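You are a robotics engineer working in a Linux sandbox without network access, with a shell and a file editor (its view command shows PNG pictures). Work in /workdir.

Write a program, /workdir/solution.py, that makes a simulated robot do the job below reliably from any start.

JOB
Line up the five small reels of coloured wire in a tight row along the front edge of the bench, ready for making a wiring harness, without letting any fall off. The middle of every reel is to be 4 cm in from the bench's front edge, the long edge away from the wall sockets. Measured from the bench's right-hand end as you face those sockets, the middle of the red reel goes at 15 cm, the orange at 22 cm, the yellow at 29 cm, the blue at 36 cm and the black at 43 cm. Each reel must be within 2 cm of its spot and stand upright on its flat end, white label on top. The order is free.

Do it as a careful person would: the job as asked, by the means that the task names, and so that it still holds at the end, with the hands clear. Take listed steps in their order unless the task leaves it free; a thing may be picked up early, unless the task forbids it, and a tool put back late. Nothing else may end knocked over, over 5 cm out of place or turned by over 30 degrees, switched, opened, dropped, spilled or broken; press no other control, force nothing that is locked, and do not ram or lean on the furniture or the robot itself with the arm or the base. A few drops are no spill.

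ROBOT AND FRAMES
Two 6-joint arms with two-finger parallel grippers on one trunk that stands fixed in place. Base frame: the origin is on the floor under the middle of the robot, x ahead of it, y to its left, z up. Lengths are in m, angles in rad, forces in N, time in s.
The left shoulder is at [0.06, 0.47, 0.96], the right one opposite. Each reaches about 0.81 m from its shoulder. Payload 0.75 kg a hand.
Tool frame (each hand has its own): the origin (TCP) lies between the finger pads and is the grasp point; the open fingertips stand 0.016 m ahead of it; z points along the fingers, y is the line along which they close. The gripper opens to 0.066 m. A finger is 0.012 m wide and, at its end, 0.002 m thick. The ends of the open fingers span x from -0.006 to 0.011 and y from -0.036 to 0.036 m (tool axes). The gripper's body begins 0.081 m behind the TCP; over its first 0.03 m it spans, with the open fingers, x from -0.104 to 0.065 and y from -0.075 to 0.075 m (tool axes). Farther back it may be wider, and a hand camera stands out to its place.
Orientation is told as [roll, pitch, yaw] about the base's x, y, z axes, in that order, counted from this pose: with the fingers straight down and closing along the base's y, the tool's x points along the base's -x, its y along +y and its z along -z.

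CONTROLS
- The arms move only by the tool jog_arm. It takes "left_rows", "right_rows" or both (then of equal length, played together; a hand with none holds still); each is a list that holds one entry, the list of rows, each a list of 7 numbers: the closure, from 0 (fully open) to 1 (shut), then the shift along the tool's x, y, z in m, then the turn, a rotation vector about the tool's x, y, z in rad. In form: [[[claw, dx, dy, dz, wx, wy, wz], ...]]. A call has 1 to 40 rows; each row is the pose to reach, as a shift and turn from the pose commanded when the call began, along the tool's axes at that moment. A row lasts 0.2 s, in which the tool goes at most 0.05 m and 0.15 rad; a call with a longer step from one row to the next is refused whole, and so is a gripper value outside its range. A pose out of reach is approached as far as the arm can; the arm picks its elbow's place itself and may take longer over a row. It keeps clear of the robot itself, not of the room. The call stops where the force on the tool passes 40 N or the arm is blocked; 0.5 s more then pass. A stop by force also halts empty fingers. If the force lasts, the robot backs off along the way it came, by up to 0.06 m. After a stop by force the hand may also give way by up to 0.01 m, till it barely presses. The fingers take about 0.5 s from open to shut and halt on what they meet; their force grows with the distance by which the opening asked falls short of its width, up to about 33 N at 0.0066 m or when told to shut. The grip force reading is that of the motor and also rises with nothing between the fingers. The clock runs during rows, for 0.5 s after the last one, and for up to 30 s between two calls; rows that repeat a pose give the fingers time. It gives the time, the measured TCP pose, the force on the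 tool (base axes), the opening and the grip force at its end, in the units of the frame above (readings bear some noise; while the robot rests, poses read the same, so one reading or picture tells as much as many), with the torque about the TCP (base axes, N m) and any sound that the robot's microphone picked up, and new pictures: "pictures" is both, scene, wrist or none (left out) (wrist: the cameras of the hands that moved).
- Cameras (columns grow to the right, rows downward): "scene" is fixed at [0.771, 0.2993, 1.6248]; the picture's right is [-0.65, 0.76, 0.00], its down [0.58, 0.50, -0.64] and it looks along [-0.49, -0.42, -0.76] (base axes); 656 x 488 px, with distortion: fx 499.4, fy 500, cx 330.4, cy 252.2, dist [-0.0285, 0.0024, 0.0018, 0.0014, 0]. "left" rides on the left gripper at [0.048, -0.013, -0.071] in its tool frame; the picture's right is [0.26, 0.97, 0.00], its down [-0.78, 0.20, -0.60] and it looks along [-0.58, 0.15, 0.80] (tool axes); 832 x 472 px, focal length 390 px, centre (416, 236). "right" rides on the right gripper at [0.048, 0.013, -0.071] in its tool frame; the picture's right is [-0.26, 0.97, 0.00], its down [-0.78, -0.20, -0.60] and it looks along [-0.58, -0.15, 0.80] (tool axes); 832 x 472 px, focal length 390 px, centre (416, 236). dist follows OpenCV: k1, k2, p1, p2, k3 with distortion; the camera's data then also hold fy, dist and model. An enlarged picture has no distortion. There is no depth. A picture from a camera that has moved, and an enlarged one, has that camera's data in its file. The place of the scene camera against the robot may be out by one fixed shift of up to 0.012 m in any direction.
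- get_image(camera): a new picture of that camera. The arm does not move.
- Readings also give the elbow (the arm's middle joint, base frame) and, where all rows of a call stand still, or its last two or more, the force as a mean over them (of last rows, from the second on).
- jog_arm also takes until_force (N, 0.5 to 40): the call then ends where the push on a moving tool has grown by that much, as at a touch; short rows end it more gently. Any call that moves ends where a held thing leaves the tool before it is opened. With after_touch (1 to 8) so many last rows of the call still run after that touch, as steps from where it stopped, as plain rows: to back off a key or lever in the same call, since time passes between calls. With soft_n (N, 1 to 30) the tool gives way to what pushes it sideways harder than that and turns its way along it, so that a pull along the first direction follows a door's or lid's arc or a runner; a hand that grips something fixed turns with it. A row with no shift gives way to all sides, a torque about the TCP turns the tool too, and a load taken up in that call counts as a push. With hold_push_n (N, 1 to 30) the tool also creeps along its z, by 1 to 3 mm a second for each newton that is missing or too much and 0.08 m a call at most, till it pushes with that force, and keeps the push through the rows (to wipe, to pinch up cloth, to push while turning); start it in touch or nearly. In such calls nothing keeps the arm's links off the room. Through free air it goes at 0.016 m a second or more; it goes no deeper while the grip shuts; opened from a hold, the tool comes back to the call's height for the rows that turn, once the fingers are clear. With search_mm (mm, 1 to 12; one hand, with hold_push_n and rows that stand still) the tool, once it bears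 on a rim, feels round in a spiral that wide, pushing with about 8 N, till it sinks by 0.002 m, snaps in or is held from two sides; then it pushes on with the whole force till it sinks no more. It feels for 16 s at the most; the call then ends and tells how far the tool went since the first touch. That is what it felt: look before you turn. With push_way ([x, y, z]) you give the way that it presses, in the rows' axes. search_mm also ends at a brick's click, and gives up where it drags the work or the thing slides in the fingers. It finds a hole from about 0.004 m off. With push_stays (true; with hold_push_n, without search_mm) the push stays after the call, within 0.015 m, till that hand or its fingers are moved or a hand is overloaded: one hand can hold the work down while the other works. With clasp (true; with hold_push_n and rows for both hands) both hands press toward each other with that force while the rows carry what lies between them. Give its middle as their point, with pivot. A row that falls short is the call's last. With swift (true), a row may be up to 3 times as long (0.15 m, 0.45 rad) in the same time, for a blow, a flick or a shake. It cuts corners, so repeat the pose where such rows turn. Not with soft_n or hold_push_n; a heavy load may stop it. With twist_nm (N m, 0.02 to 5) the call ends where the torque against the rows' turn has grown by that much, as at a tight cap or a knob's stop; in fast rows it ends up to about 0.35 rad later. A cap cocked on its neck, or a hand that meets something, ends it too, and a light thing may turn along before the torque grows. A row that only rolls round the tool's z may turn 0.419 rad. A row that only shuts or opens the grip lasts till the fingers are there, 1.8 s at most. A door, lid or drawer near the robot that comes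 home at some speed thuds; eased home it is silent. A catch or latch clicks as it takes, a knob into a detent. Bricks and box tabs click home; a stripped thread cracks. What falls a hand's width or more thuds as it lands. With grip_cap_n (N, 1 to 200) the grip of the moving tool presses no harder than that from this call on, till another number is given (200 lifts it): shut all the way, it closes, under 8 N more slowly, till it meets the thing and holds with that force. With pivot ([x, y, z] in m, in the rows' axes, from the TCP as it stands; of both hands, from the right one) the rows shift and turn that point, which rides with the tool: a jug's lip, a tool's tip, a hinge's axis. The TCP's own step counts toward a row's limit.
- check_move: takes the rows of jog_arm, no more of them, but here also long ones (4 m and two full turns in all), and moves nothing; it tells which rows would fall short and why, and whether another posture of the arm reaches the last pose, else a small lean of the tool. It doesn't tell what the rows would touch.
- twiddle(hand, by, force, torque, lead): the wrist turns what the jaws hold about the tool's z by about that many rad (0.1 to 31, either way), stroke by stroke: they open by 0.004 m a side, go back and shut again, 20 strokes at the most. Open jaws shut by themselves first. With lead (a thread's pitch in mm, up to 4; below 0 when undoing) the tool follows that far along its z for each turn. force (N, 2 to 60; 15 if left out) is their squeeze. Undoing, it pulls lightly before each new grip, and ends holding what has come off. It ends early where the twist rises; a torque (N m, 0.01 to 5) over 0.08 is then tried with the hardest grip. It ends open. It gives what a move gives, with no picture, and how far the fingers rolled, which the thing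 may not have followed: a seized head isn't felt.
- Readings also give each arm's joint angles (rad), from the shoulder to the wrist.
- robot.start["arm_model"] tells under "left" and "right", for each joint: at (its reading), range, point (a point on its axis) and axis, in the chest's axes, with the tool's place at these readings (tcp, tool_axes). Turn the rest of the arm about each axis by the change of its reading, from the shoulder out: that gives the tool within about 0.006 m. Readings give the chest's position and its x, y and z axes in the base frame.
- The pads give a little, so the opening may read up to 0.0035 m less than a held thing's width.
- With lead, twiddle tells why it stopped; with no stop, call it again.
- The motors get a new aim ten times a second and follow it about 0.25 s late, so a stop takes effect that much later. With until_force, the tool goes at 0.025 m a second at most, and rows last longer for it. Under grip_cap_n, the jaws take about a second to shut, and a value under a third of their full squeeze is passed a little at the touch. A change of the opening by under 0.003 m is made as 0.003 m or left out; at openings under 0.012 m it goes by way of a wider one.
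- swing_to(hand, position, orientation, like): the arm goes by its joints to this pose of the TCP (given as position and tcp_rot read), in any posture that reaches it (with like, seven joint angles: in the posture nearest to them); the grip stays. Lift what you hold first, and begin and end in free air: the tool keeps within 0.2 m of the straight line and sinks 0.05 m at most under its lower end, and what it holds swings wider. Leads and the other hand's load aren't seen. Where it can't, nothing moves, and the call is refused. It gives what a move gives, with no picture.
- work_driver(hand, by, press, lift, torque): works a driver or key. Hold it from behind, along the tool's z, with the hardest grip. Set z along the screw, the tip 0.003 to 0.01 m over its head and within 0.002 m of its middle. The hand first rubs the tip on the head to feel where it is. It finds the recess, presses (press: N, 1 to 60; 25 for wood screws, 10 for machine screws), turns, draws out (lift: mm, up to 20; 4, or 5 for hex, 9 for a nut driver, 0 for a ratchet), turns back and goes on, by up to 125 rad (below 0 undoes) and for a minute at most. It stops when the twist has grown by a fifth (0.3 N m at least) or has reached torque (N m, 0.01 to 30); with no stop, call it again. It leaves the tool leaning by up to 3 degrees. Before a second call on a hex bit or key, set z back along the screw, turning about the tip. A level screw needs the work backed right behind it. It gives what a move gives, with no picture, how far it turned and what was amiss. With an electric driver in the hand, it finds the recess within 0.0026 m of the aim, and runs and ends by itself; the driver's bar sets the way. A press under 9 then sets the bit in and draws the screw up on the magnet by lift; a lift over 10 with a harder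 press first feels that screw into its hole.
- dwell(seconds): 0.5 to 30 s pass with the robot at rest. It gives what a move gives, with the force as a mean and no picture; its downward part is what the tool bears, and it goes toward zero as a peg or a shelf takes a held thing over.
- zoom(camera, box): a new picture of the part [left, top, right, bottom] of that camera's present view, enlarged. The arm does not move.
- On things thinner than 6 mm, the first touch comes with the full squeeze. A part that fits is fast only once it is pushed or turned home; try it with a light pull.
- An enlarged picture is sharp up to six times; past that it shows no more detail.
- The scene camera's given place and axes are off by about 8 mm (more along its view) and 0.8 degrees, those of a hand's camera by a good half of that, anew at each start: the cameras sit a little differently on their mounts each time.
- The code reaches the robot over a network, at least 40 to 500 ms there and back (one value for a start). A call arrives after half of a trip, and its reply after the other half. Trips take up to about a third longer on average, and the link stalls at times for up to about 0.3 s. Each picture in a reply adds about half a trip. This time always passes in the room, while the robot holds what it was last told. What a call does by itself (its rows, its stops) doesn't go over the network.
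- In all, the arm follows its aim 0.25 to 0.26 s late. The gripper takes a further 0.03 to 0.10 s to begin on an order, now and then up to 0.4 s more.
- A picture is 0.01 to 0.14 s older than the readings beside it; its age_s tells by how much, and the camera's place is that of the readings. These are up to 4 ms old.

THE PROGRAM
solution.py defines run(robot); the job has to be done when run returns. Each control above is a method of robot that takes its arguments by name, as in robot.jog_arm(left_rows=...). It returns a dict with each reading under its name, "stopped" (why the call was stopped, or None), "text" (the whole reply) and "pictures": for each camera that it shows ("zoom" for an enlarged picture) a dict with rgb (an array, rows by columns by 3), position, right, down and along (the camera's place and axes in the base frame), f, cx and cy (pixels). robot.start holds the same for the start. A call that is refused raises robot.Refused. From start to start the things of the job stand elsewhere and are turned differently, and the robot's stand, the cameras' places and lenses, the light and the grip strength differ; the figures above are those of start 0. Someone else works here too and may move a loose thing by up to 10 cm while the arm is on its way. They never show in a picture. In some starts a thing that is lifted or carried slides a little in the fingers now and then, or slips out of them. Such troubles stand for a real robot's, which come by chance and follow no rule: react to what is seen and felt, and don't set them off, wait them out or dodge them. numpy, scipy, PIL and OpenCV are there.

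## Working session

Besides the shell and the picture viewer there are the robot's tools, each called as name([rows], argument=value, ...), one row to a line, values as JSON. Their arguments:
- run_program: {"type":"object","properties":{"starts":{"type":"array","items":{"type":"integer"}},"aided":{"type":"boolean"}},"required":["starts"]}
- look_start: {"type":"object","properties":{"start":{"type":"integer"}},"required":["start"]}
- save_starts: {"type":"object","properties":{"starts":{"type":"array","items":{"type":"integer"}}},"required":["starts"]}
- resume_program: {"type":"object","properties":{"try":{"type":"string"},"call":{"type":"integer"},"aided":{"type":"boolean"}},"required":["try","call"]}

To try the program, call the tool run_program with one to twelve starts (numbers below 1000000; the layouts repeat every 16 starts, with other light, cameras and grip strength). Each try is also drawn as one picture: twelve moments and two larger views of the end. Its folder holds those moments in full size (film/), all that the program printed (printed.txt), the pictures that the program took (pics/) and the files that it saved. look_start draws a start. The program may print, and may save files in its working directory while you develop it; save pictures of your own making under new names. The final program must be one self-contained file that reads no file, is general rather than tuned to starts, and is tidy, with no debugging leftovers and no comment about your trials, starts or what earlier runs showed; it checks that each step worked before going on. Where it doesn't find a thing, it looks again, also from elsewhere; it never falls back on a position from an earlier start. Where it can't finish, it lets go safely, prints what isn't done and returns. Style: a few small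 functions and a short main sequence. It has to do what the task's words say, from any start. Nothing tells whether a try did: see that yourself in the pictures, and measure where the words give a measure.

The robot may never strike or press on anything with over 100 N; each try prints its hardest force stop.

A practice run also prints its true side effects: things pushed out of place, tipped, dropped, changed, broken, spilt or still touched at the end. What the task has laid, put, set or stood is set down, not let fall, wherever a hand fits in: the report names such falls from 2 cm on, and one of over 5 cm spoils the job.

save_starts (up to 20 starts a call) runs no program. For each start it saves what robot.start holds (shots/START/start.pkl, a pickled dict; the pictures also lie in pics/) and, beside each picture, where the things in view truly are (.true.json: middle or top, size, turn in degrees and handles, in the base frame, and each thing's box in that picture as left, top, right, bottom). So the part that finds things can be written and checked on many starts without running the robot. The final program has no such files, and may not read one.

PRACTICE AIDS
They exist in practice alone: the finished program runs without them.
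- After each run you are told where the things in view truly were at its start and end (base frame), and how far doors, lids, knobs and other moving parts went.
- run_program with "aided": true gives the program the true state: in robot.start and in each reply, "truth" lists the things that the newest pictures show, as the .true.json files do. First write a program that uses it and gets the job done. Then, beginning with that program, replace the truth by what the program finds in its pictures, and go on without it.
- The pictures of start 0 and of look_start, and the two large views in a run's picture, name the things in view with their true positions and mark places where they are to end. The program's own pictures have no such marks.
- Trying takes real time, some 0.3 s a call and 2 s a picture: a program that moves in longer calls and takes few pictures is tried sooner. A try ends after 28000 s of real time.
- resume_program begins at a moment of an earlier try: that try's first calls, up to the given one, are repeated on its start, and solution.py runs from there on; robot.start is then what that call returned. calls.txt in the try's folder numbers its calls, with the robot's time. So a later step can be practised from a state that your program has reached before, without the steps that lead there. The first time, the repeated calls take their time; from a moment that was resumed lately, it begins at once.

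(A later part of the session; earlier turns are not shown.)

View /tmp/m_right.png

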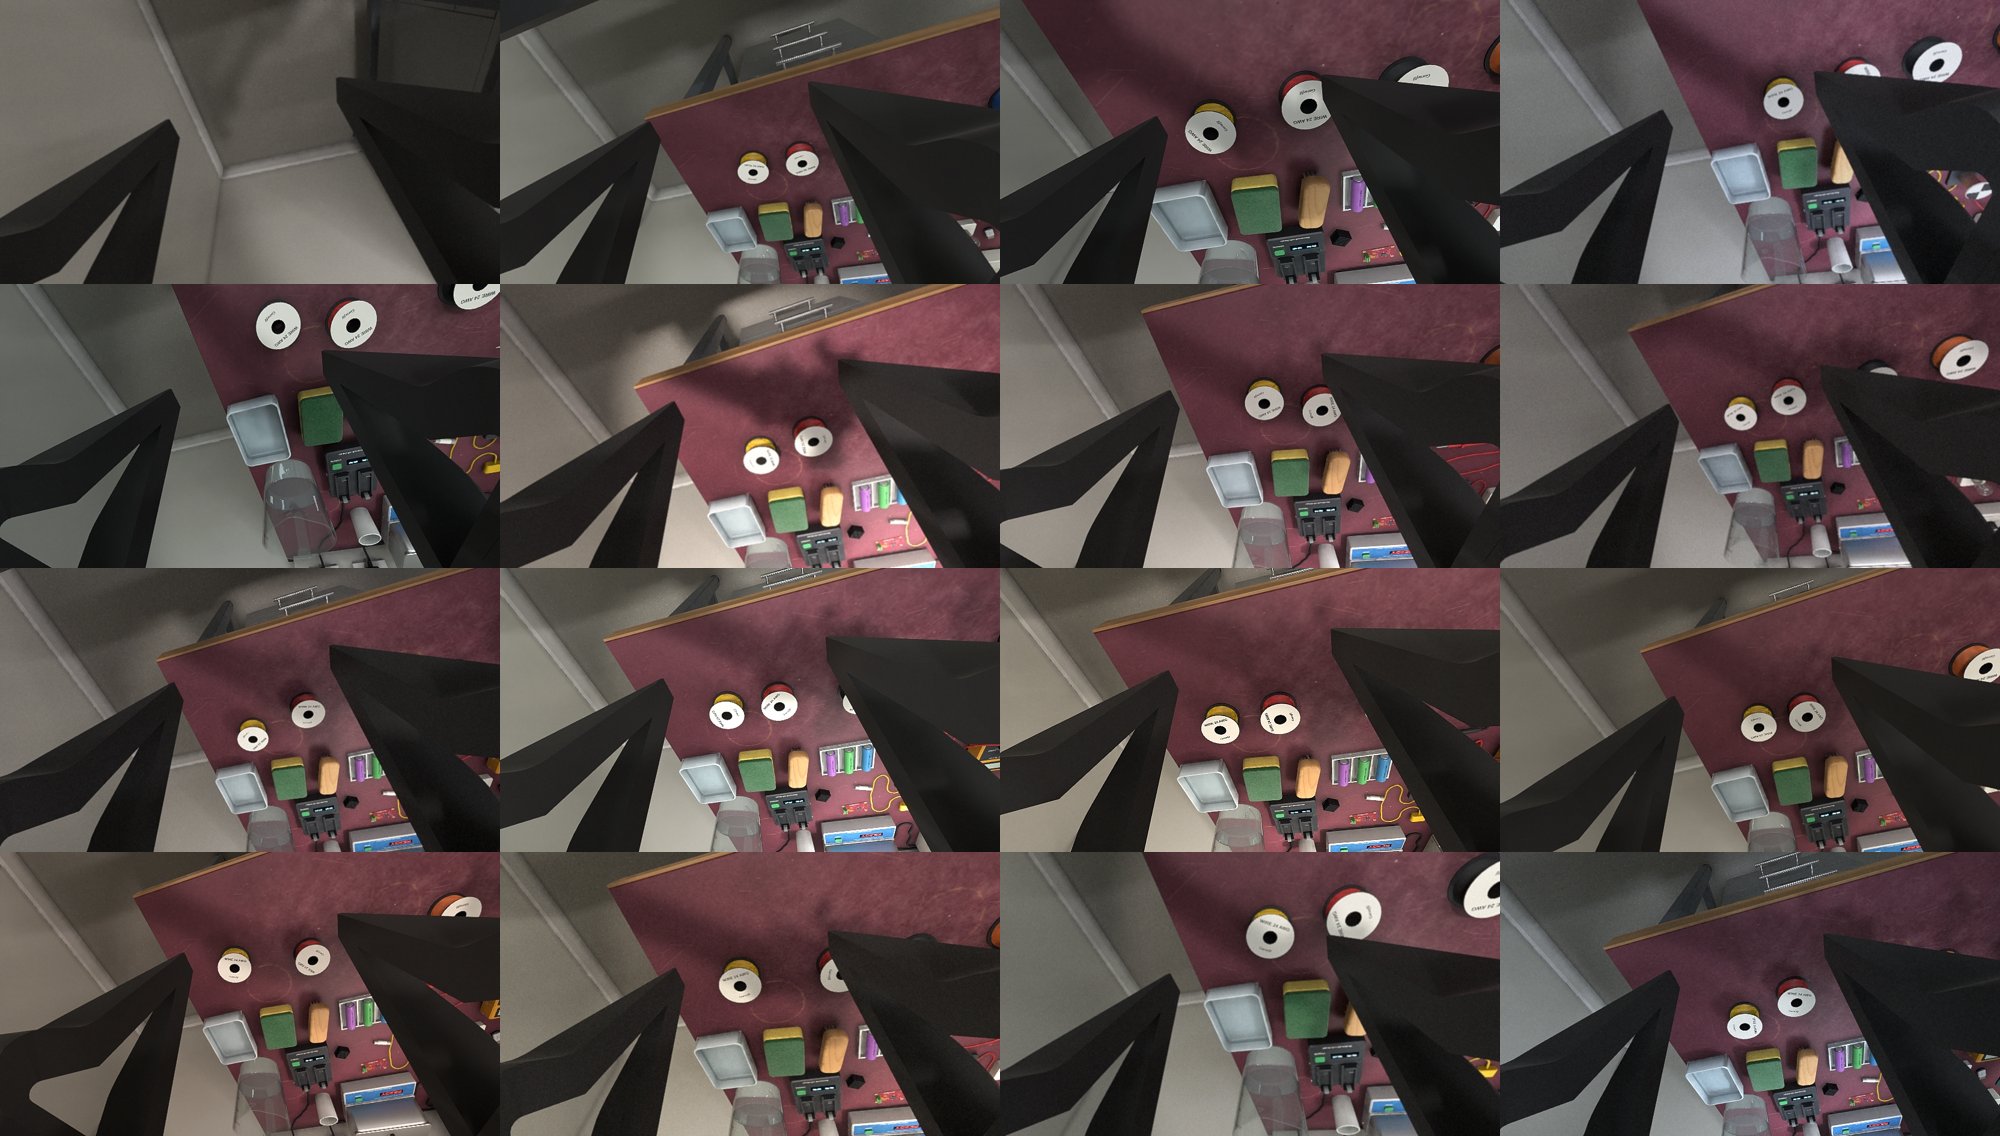

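look_start(start=10)

```text
time: 0.0
left_position: [0.311, 0.1702, 1.101]
left_tcp_rot: [0.01, 0.007, -0.002]
left_force: [0.3, -0.9, 0.4]
left_wrist_torque: [0.04, 0.04, 0.04]
left_grip_width: 0.066
left_gripper_force: 0.0
left_joint angles: [0.874, 0.129, 0.0, 1.271, 0.0, 1.754, 0.871]
left_elbow: [0.1229, 0.3947, 1.25]
right_position: [0.3396, -0.0987, 1.0126]
right_tcp_rot: [-0.01, 0.007, 0.002]
right_force: [0.2, -0.5, -0.7]
right_wrist_torque: [0.04, 0.0, -0.01]
right_grip_width: 0.066
right_gripper_force: 0.1
right_joint angles: [0.925, 0.382, 0.0, 1.201, 0.0, 1.571, 0.922]
right_elbow: [0.1611, -0.336, 1.2158]
chest position: [0.0001, 0.0001, 0.96]
chest axes: [[1.0, -0.0002, 0.0], [0.0002, 1.0, 0.0], [0.0, 0.0, 1.0]]
pictures: runs/002_start10/pics/000_scene.png, runs/002_start10/pics/000_right.png, runs/002_start10/pics/000_left.png
```

View /workdir/runs/002_start10/pics/000_scene.png

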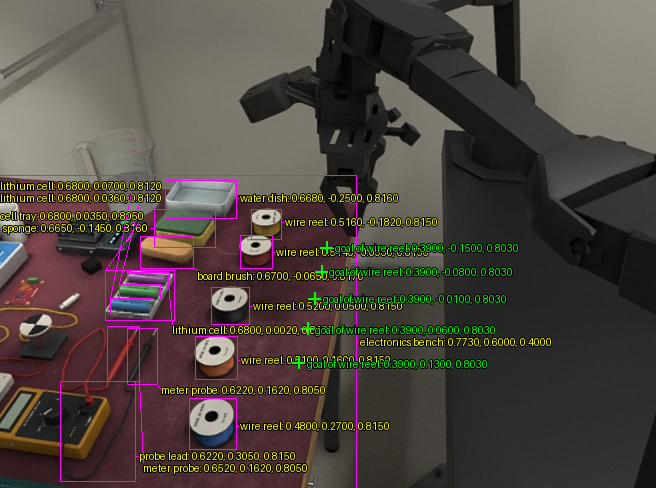

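View /workdir/shots/10/pics/000_right.png

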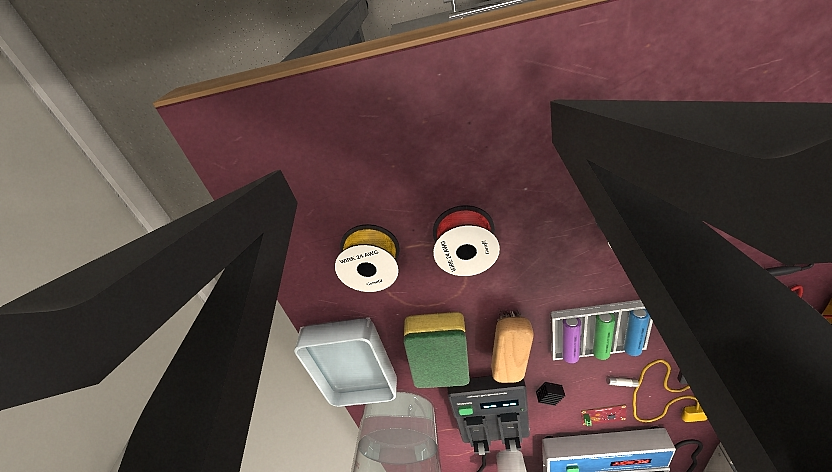

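```bash
cd /workdir; python3 -c "
from PIL import Image
M=Image.new('RGB',(1600,1200))
for k,i in enumerate([0,5,6,7,8,9,13,15]):
  im=Image.open(f'shots/{i}/pics/000_left.png')
  M.paste(im.crop((220,80,320,180)).resize((400,300),Image.NEAREST) if 0 else im.crop((215,85,348,185)).resize((400,300),Image.NEAREST),((k%2)*800,(k//2)*300))
  M.paste(im.crop((495,150,628,250)).resize((400,300),Image.NEAREST),((k%2)*800+400,(k//2)*300))
M=M.point(lambda v:int(255*(v/255)**0.6))
M.save('/tmp/a.png')
im=Image.open('shots/0/pics/000_scene.png').crop((190,220,470,488)).resize((1120,1072),Image.BICUBIC); im.save('/tmp/b.png')
"
```

```text
(no output)
```

View /tmp/a.png

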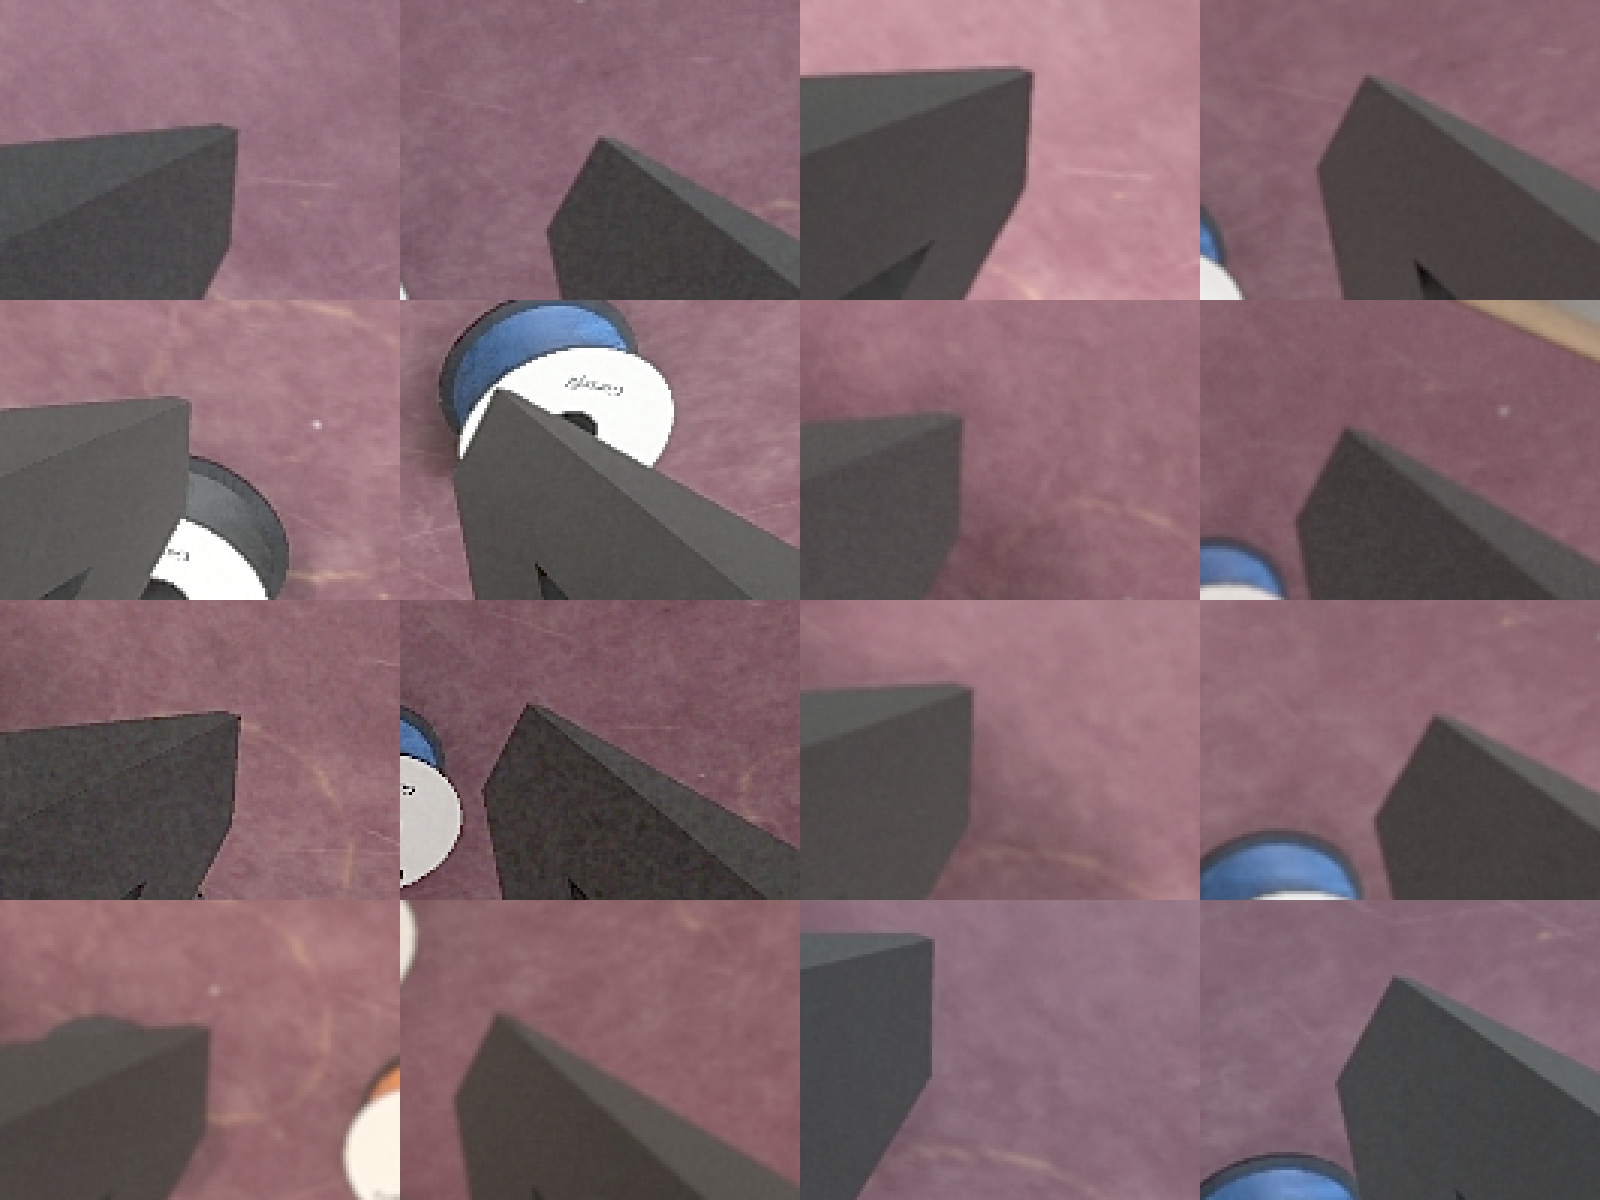

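View /tmp/b.png

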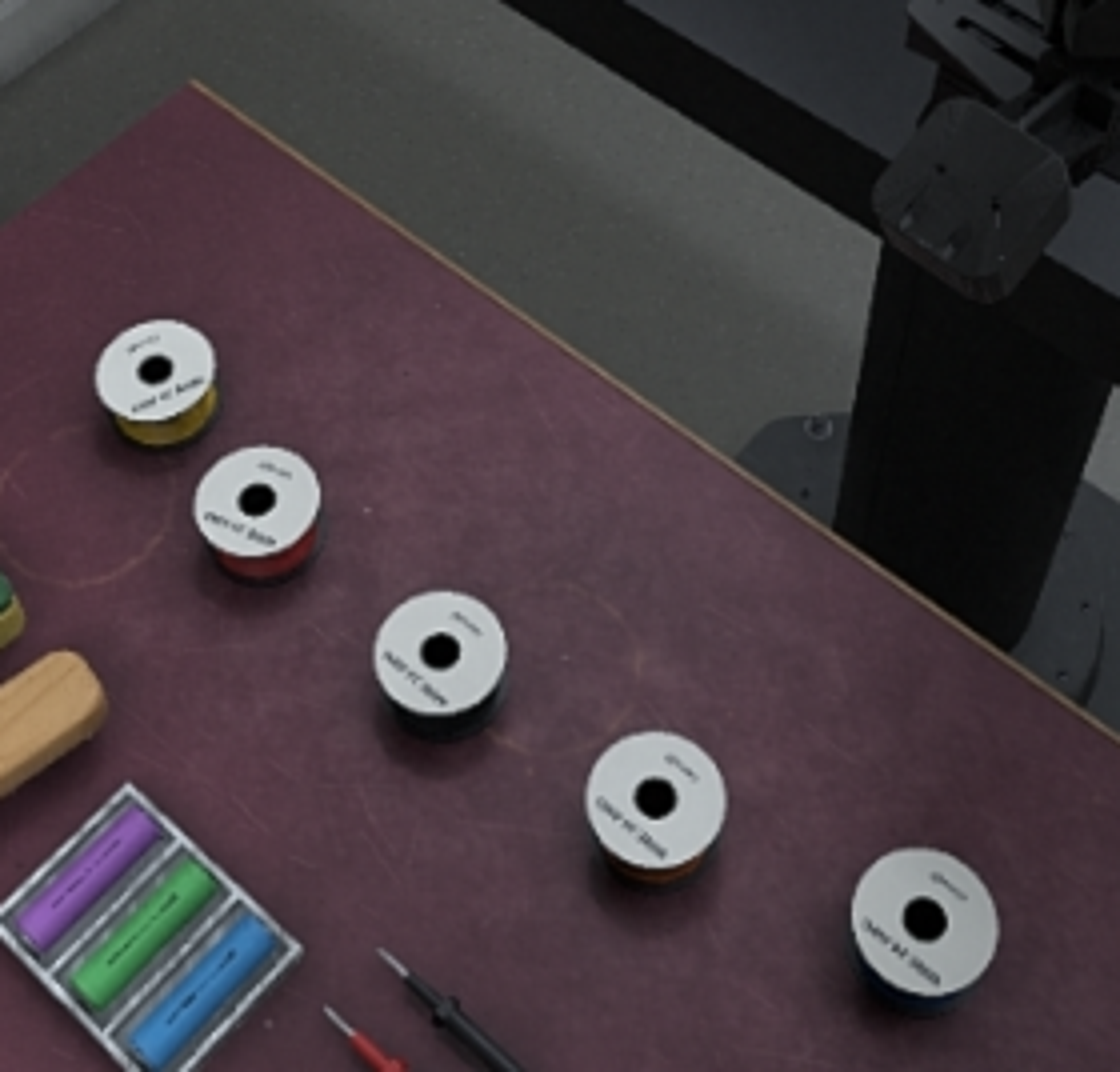

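save_starts(starts=[16,17,18,19,20,21,22,23,24,25,26,27,28,29,30,31,32,33,34,35])

```text
shots/16: start.pkl, pics/000_scene.true.json, pics/000_right.true.json, pics/000_left.true.json
shots/17: start.pkl, pics/000_scene.true.json, pics/000_right.true.json, pics/000_left.true.json
shots/18: start.pkl, pics/000_scene.true.json, pics/000_right.true.json, pics/000_left.true.json
shots/19: start.pkl, pics/000_scene.true.json, pics/000_right.true.json, pics/000_left.true.json
shots/20: start.pkl, pics/000_scene.true.json, pics/000_right.true.json, pics/000_left.true.json
shots/21: start.pkl, pics/000_scene.true.json, pics/000_right.true.json, pics/000_left.true.json
shots/22: start.pkl, pics/000_scene.true.json, pics/000_right.true.json, pics/000_left.true.json
shots/23: start.pkl, pics/000_scene.true.json, pics/000_right.true.json, pics/000_left.true.json
shots/24: start.pkl, pics/000_scene.true.json, pics/000_right.true.json, pics/000_left.true.json
shots/25: start.pkl, pics/000_scene.true.json, pics/000_right.true.json, pics/000_left.true.json
shots/26: start.pkl, pics/000_scene.true.json, pics/000_right.true.json, pics/000_left.true.json
shots/27: start.pkl, pics/000_scene.true.json, pics/000_right.true.json, pics/000_left.true.json
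shots/28: start.pkl, pics/000_scene.true.json, pics/000_right.true.json, pics/000_left.true.json
shots/29: start.pkl, pics/000_scene.true.json, pics/000_right.true.json, pics/000_left.true.json
shots/30: start.pkl, pics/000_scene.true.json, pics/000_right.true.json, pics/000_left.true.json
shots/31: start.pkl, pics/000_scene.true.json, pics/000_right.true.json, pics/000_left.true.json
shots/32: start.pkl, pics/000_scene.true.json, pics/000_right.true.json, pics/000_left.true.json
shots/33: start.pkl, pics/000_scene.true.json, pics/000_right.true.json, pics/000_left.true.json
shots/34: start.pkl, pics/000_scene.true.json, pics/000_right.true.json, pics/000_left.true.json
shots/35: start.pkl, pics/000_scene.true.json, pics/000_right.true.json, pics/000_left.true.json
```

save_starts(starts=[36,37,38,39,40,41,42,43,44,45,46,47,48,49,50,51,52,53,54,55])

```text
shots/36: start.pkl, pics/000_scene.true.json, pics/000_right.true.json, pics/000_left.true.json
shots/37: start.pkl, pics/000_scene.true.json, pics/000_right.true.json, pics/000_left.true.json
shots/38: start.pkl, pics/000_scene.true.json, pics/000_right.true.json, pics/000_left.true.json
shots/39: start.pkl, pics/000_scene.true.json, pics/000_right.true.json, pics/000_left.true.json
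shots/40: start.pkl, pics/000_scene.true.json, pics/000_right.true.json, pics/000_left.true.json
shots/41: start.pkl, pics/000_scene.true.json, pics/000_right.true.json, pics/000_left.true.json
shots/42: start.pkl, pics/000_scene.true.json, pics/000_right.true.json, pics/000_left.true.json
shots/43: start.pkl, pics/000_scene.true.json, pics/000_right.true.json, pics/000_left.true.json
shots/44: start.pkl, pics/000_scene.true.json, pics/000_right.true.json, pics/000_left.true.json
shots/45: start.pkl, pics/000_scene.true.json, pics/000_right.true.json, pics/000_left.true.json
shots/46: start.pkl, pics/000_scene.true.json, pics/000_right.true.json, pics/000_left.true.json
shots/47: start.pkl, pics/000_scene.true.json, pics/000_right.true.json, pics/000_left.true.json
shots/48: start.pkl, pics/000_scene.true.json, pics/000_right.true.json, pics/000_left.true.json
shots/49: start.pkl, pics/000_scene.true.json, pics/000_right.true.json, pics/000_left.true.json
shots/50: start.pkl, pics/000_scene.true.json, pics/000_right.true.json, pics/000_left.true.json
shots/51: start.pkl, pics/000_scene.true.json, pics/000_right.true.json, pics/000_left.true.json
shots/52: start.pkl, pics/000_scene.true.json, pics/000_right.true.json, pics/000_left.true.json
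shots/53: start.pkl, pics/000_scene.true.json, pics/000_right.true.json, pics/000_left.true.json
shots/54: start.pkl, pics/000_scene.true.json, pics/000_right.true.json, pics/000_left.true.json
shots/55: start.pkl, pics/000_scene.true.json, pics/000_right.true.json, pics/000_left.true.json
```

```bash
cd /workdir; python3 -c "
from PIL import Image
import pickle
ims=[Image.open(f'shots/{i}/pics/000_scene.png') for i in range(16,56)]
w,h=(328,244)
M=Image.new('RGB',(w*6,h*7))
for i,im in enumerate(ims): M.paste(im.resize((w,h)),(w*(i%6),h*(i//6)))
M.save(f'/tmp/m2.png')
for i in range(16,56):
    s=pickle.load(open(f'shots/{i}/start.pkl','rb'));p=s['pictures']['scene']
    print(i,i%16,p['position'],p['f'],p['rgb'].shape,p['dist'],s['left_position'],s['right_position'])
"
```

```text
16 0 [0.7226 0.4435 1.4764] 632.4 (488, 656, 3) [-0.0285  0.0024  0.0018  0.0014  0.    ] [0.3407, 0.0974, 1.0459] [0.3141, -0.1633, 1.0398]
17 1 [0.8692 0.3628 1.3961] 648.5 (488, 656, 3) [-0.0285  0.0024  0.0018  0.0014  0.    ] [0.34, 0.0979, 0.9795] [0.3193, -0.1537, 1.0701]
18 2 [0.7592 0.093  1.5961] 648.5 (488, 656, 3) [-0.0285  0.0024  0.0018  0.0014  0.    ] [0.3408, 0.0966, 0.9804] [0.3608, -0.2114, 1.0627]
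19 3 [0.7719 0.2816 1.5191] 648.5 (488, 656, 3) [-0.0285  0.0024  0.0018  0.0014  0.    ] [0.2709, 0.105, 1.063] [0.2985, -0.1909, 1.0849]
20 4 [ 0.8202 -0.3764  1.4601] 545.6 (488, 656, 3) [-0.0285  0.0024  0.0018  0.0014  0.    ] [0.3495, 0.0562, 0.9799] [0.4019, -0.3075, 1.0528]
21 5 [0.8573 0.2711 1.4803] 629.7 (488, 656, 3) [-0.0285  0.0024  0.0018  0.0014  0.    ] [0.3338, 0.1175, 0.9801] [0.3051, -0.1807, 1.1053]
22 6 [0.3212 0.7061 1.3667] 573.0 (488, 656, 3) [-0.0285  0.0024  0.0018  0.0014  0.    ] [0.314, 0.1642, 1.0525] [0.3248, -0.1409, 1.0363]
23 7 [0.6524 0.5005 1.4224] 622.7 (488, 656, 3) [-0.0285  0.0024  0.0018  0.0014  0.    ] [0.3475, 0.0689, 0.9794] [0.3453, -0.2358, 1.0818]
24 8 [0.6669 0.4839 1.4927] 576.2 (488, 656, 3) [-0.0285  0.0024  0.0018  0.0014  0.    ] [0.3406, 0.097, 1.0276] [0.3079, -0.7377, 1.0736]
25 9 [ 0.7649 -0.2243  1.571 ] 546.8 (488, 656, 3) [-0.0285  0.0024  0.0018  0.0014  0.    ] [0.3222, 0.146, 1.0468] [0.3209, -0.1508, 1.0169]
26 10 [ 0.5032 -0.3806  1.6102] 511.6 (488, 656, 3) [-0.0285  0.0024  0.0018  0.0014  0.    ] [0.3724, 0.1913, 1.0317] [0.2628, -0.1224, 1.0755]
27 11 [0.7462 0.5014 1.3488] 626.1 (488, 656, 3) [-0.0285  0.0024  0.0018  0.0014  0.    ] [0.3511, 0.0442, 0.9794] [0.3093, -0.1727, 1.0706]
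28 12 [ 0.8207 -0.2649  1.4867] 568.3 (488, 656, 3) [-0.0285  0.0024  0.0018  0.0014  0.    ] [0.3351, 0.1137, 1.0262] [0.3279, -0.1342, 1.0467]
29 13 [ 0.9201 -0.428   1.7751] 648.5 (488, 656, 3) [-0.0285  0.0024  0.0018  0.0014  0.    ] [0.2603, 0.1288, 1.0845] [0.2641, -0.1194, 1.0715]
30 14 [0.8308 0.7973 1.531 ] 648.5 (488, 656, 3) [-0.0285  0.0024  0.0018  0.0014  0.    ] [0.2792, 0.0794, 1.072] [0.3531, -0.2225, 1.0162]
31 15 [ 0.9864 -0.3402  1.6696] 455.6 (488, 656, 3) [-0.0285  0.0024  0.0018  0.0014  0.    ] [0.3258, 0.1387, 1.0523] [0.3098, -0.733, 1.0056]
32 0 [0.8818 0.3464 1.4027] 648.5 (488, 656, 3) [-0.0285  0.0024  0.0018  0.0014  0.    ] [0.3226, 0.1471, 1.0332] [0.3202, -0.1511, 1.0373]
33 1 [0.8924 0.2069 1.4633] 648.5 (488, 656, 3) [-0.0285  0.0024  0.0018  0.0014  0.    ] [0.2631, 0.1217, 1.0694] [0.263, -0.1228, 1.0895]
34 2 [ 0.8771 -0.315   1.3968] 582.4 (488, 656, 3) [-0.0285  0.0024  0.0018  0.0014  0.    ] [0.3222, 0.1484, 1.0035] [0.3219, -0.1482, 1.0529]
35 3 [0.8899 0.5648 1.7481] 648.5 (488, 656, 3) [-0.0285  0.0024  0.0018  0.0014  0.    ] [0.3422, 0.0924, 0.9799] [0.3843, -0.1645, 0.9806]
36 4 [0.8385 0.3353 1.3884] 637.5 (488, 656, 3) [-0.0285  0.0024  0.0018  0.0014  0.    ] [0.3418, 0.0923, 1.0253] [0.3458, -0.2944, 1.0027]
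37 5 [0.8562 0.293  1.4696] 648.5 (488, 656, 3) [-0.0285  0.0024  0.0018  0.0014  0.    ] [0.335, 0.1147, 1.0046] [0.3191, -0.1542, 1.0316]
38 6 [ 0.7369 -0.8158  1.641 ] 648.5 (488, 656, 3) [-0.0285  0.0024  0.0018  0.0014  0.    ] [0.3615, 0.2105, 1.0352] [0.4152, -0.7706, 0.976]
39 7 [ 0.9152 -0.0227  1.4551] 640.8 (488, 656, 3) [-0.0285  0.0024  0.0018  0.0014  0.    ] [0.2846, 0.0582, 1.0615] [0.4136, -0.3345, 1.0429]
40 8 [0.7537 0.2978 1.6382] 647.0 (488, 656, 3) [-0.0285  0.0024  0.0018  0.0014  0.    ] [0.3262, 0.1376, 1.0483] [0.3061, -0.7357, 0.9947]
41 9 [ 0.306  -0.6691  1.3389] 607.8 (488, 656, 3) [-0.0285  0.0024  0.0018  0.0014  0.    ] [0.2677, 0.111, 1.073] [0.3223, -0.1475, 1.0239]
42 10 [ 0.895  -0.0494  1.5196] 624.3 (488, 656, 3) [-0.0285  0.0024  0.0018  0.0014  0.    ] [0.315, 0.1625, 1.0377] [0.3386, -0.1028, 1.0341]
43 11 [0.9321 0.0896 1.4604] 648.5 (488, 656, 3) [-0.0285  0.0024  0.0018  0.0014  0.    ] [0.2835, 0.0623, 1.0679] [0.3509, -0.2773, 1.0906]
44 12 [ 0.8128 -0.4048  1.3999] 546.4 (488, 656, 3) [-0.0285  0.0024  0.0018  0.0014  0.    ] [0.3351, 0.1134, 1.0264] [0.3173, -0.1589, 1.0736]
45 13 [ 0.8917 -0.2705  1.3477] 603.9 (488, 656, 3) [-0.0285  0.0024  0.0018  0.0014  0.    ] [0.3631, 0.2082, 1.0461] [0.3274, -0.1358, 1.061]
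46 14 [-0.2268 -0.4315  1.4328] 648.5 (488, 656, 3) [-0.0285  0.0024  0.0018  0.0014  0.    ] [0.3385, 0.1036, 0.9805] [0.321, -0.1486, 1.0545]
47 15 [ 0.8237 -0.201   1.5421] 542.0 (488, 656, 3) [-0.0285  0.0024  0.0018  0.0014  0.    ] [0.3791, 0.1765, 0.9806] [0.2704, -0.1047, 1.0852]
48 0 [ 0.8503 -0.4101  1.3745] 553.3 (488, 656, 3) [-0.0285  0.0024  0.0018  0.0014  0.    ] [0.3274, 0.1365, 1.0624] [0.358, -0.2156, 1.0058]
49 1 [0.8539 0.2861 1.4662] 630.9 (488, 656, 3) [-0.0285  0.0024  0.0018  0.0014  0.    ] [0.2719, 0.1013, 1.0663] [0.3012, -0.1868, 1.0982]
50 2 [0.6959 0.3788 1.5261] 603.5 (488, 656, 3) [-0.0285  0.0024  0.0018  0.0014  0.    ] [0.2666, 0.1157, 1.0797] [0.3266, -0.1363, 1.0176]
51 3 [ 0.7651 -0.7099  1.698 ] 648.5 (488, 656, 3) [-0.0285  0.0024  0.0018  0.0014  0.    ] [0.3246, 0.1432, 1.0638] [0.3, -0.1888, 1.1019]
52 4 [0.7642 0.2729 1.5089] 621.6 (488, 656, 3) [-0.0285  0.0024  0.0018  0.0014  0.    ] [0.2876, 0.0371, 1.0648] [0.4156, -0.3236, 1.064]
53 5 [ 0.6727 -0.3027  1.596 ] 536.6 (488, 656, 3) [-0.0285  0.0024  0.0018  0.0014  0.    ] [0.3402, 0.0991, 0.9798] [0.374, -0.1876, 1.0176]
54 6 [ 0.865  -0.1175  1.4619] 612.8 (488, 656, 3) [-0.0285  0.0024  0.0018  0.0014  0.    ] [0.3034, 0.1834, 1.1108] [0.2672, -0.1117, 1.075]
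55 7 [ 0.7839 -0.0033  1.5889] 648.5 (488, 656, 3) [-0.0285  0.0024  0.0018  0.0014  0.    ] [0.3479, 0.0642, 0.9791] [0.3938, -0.3234, 1.0665]
```

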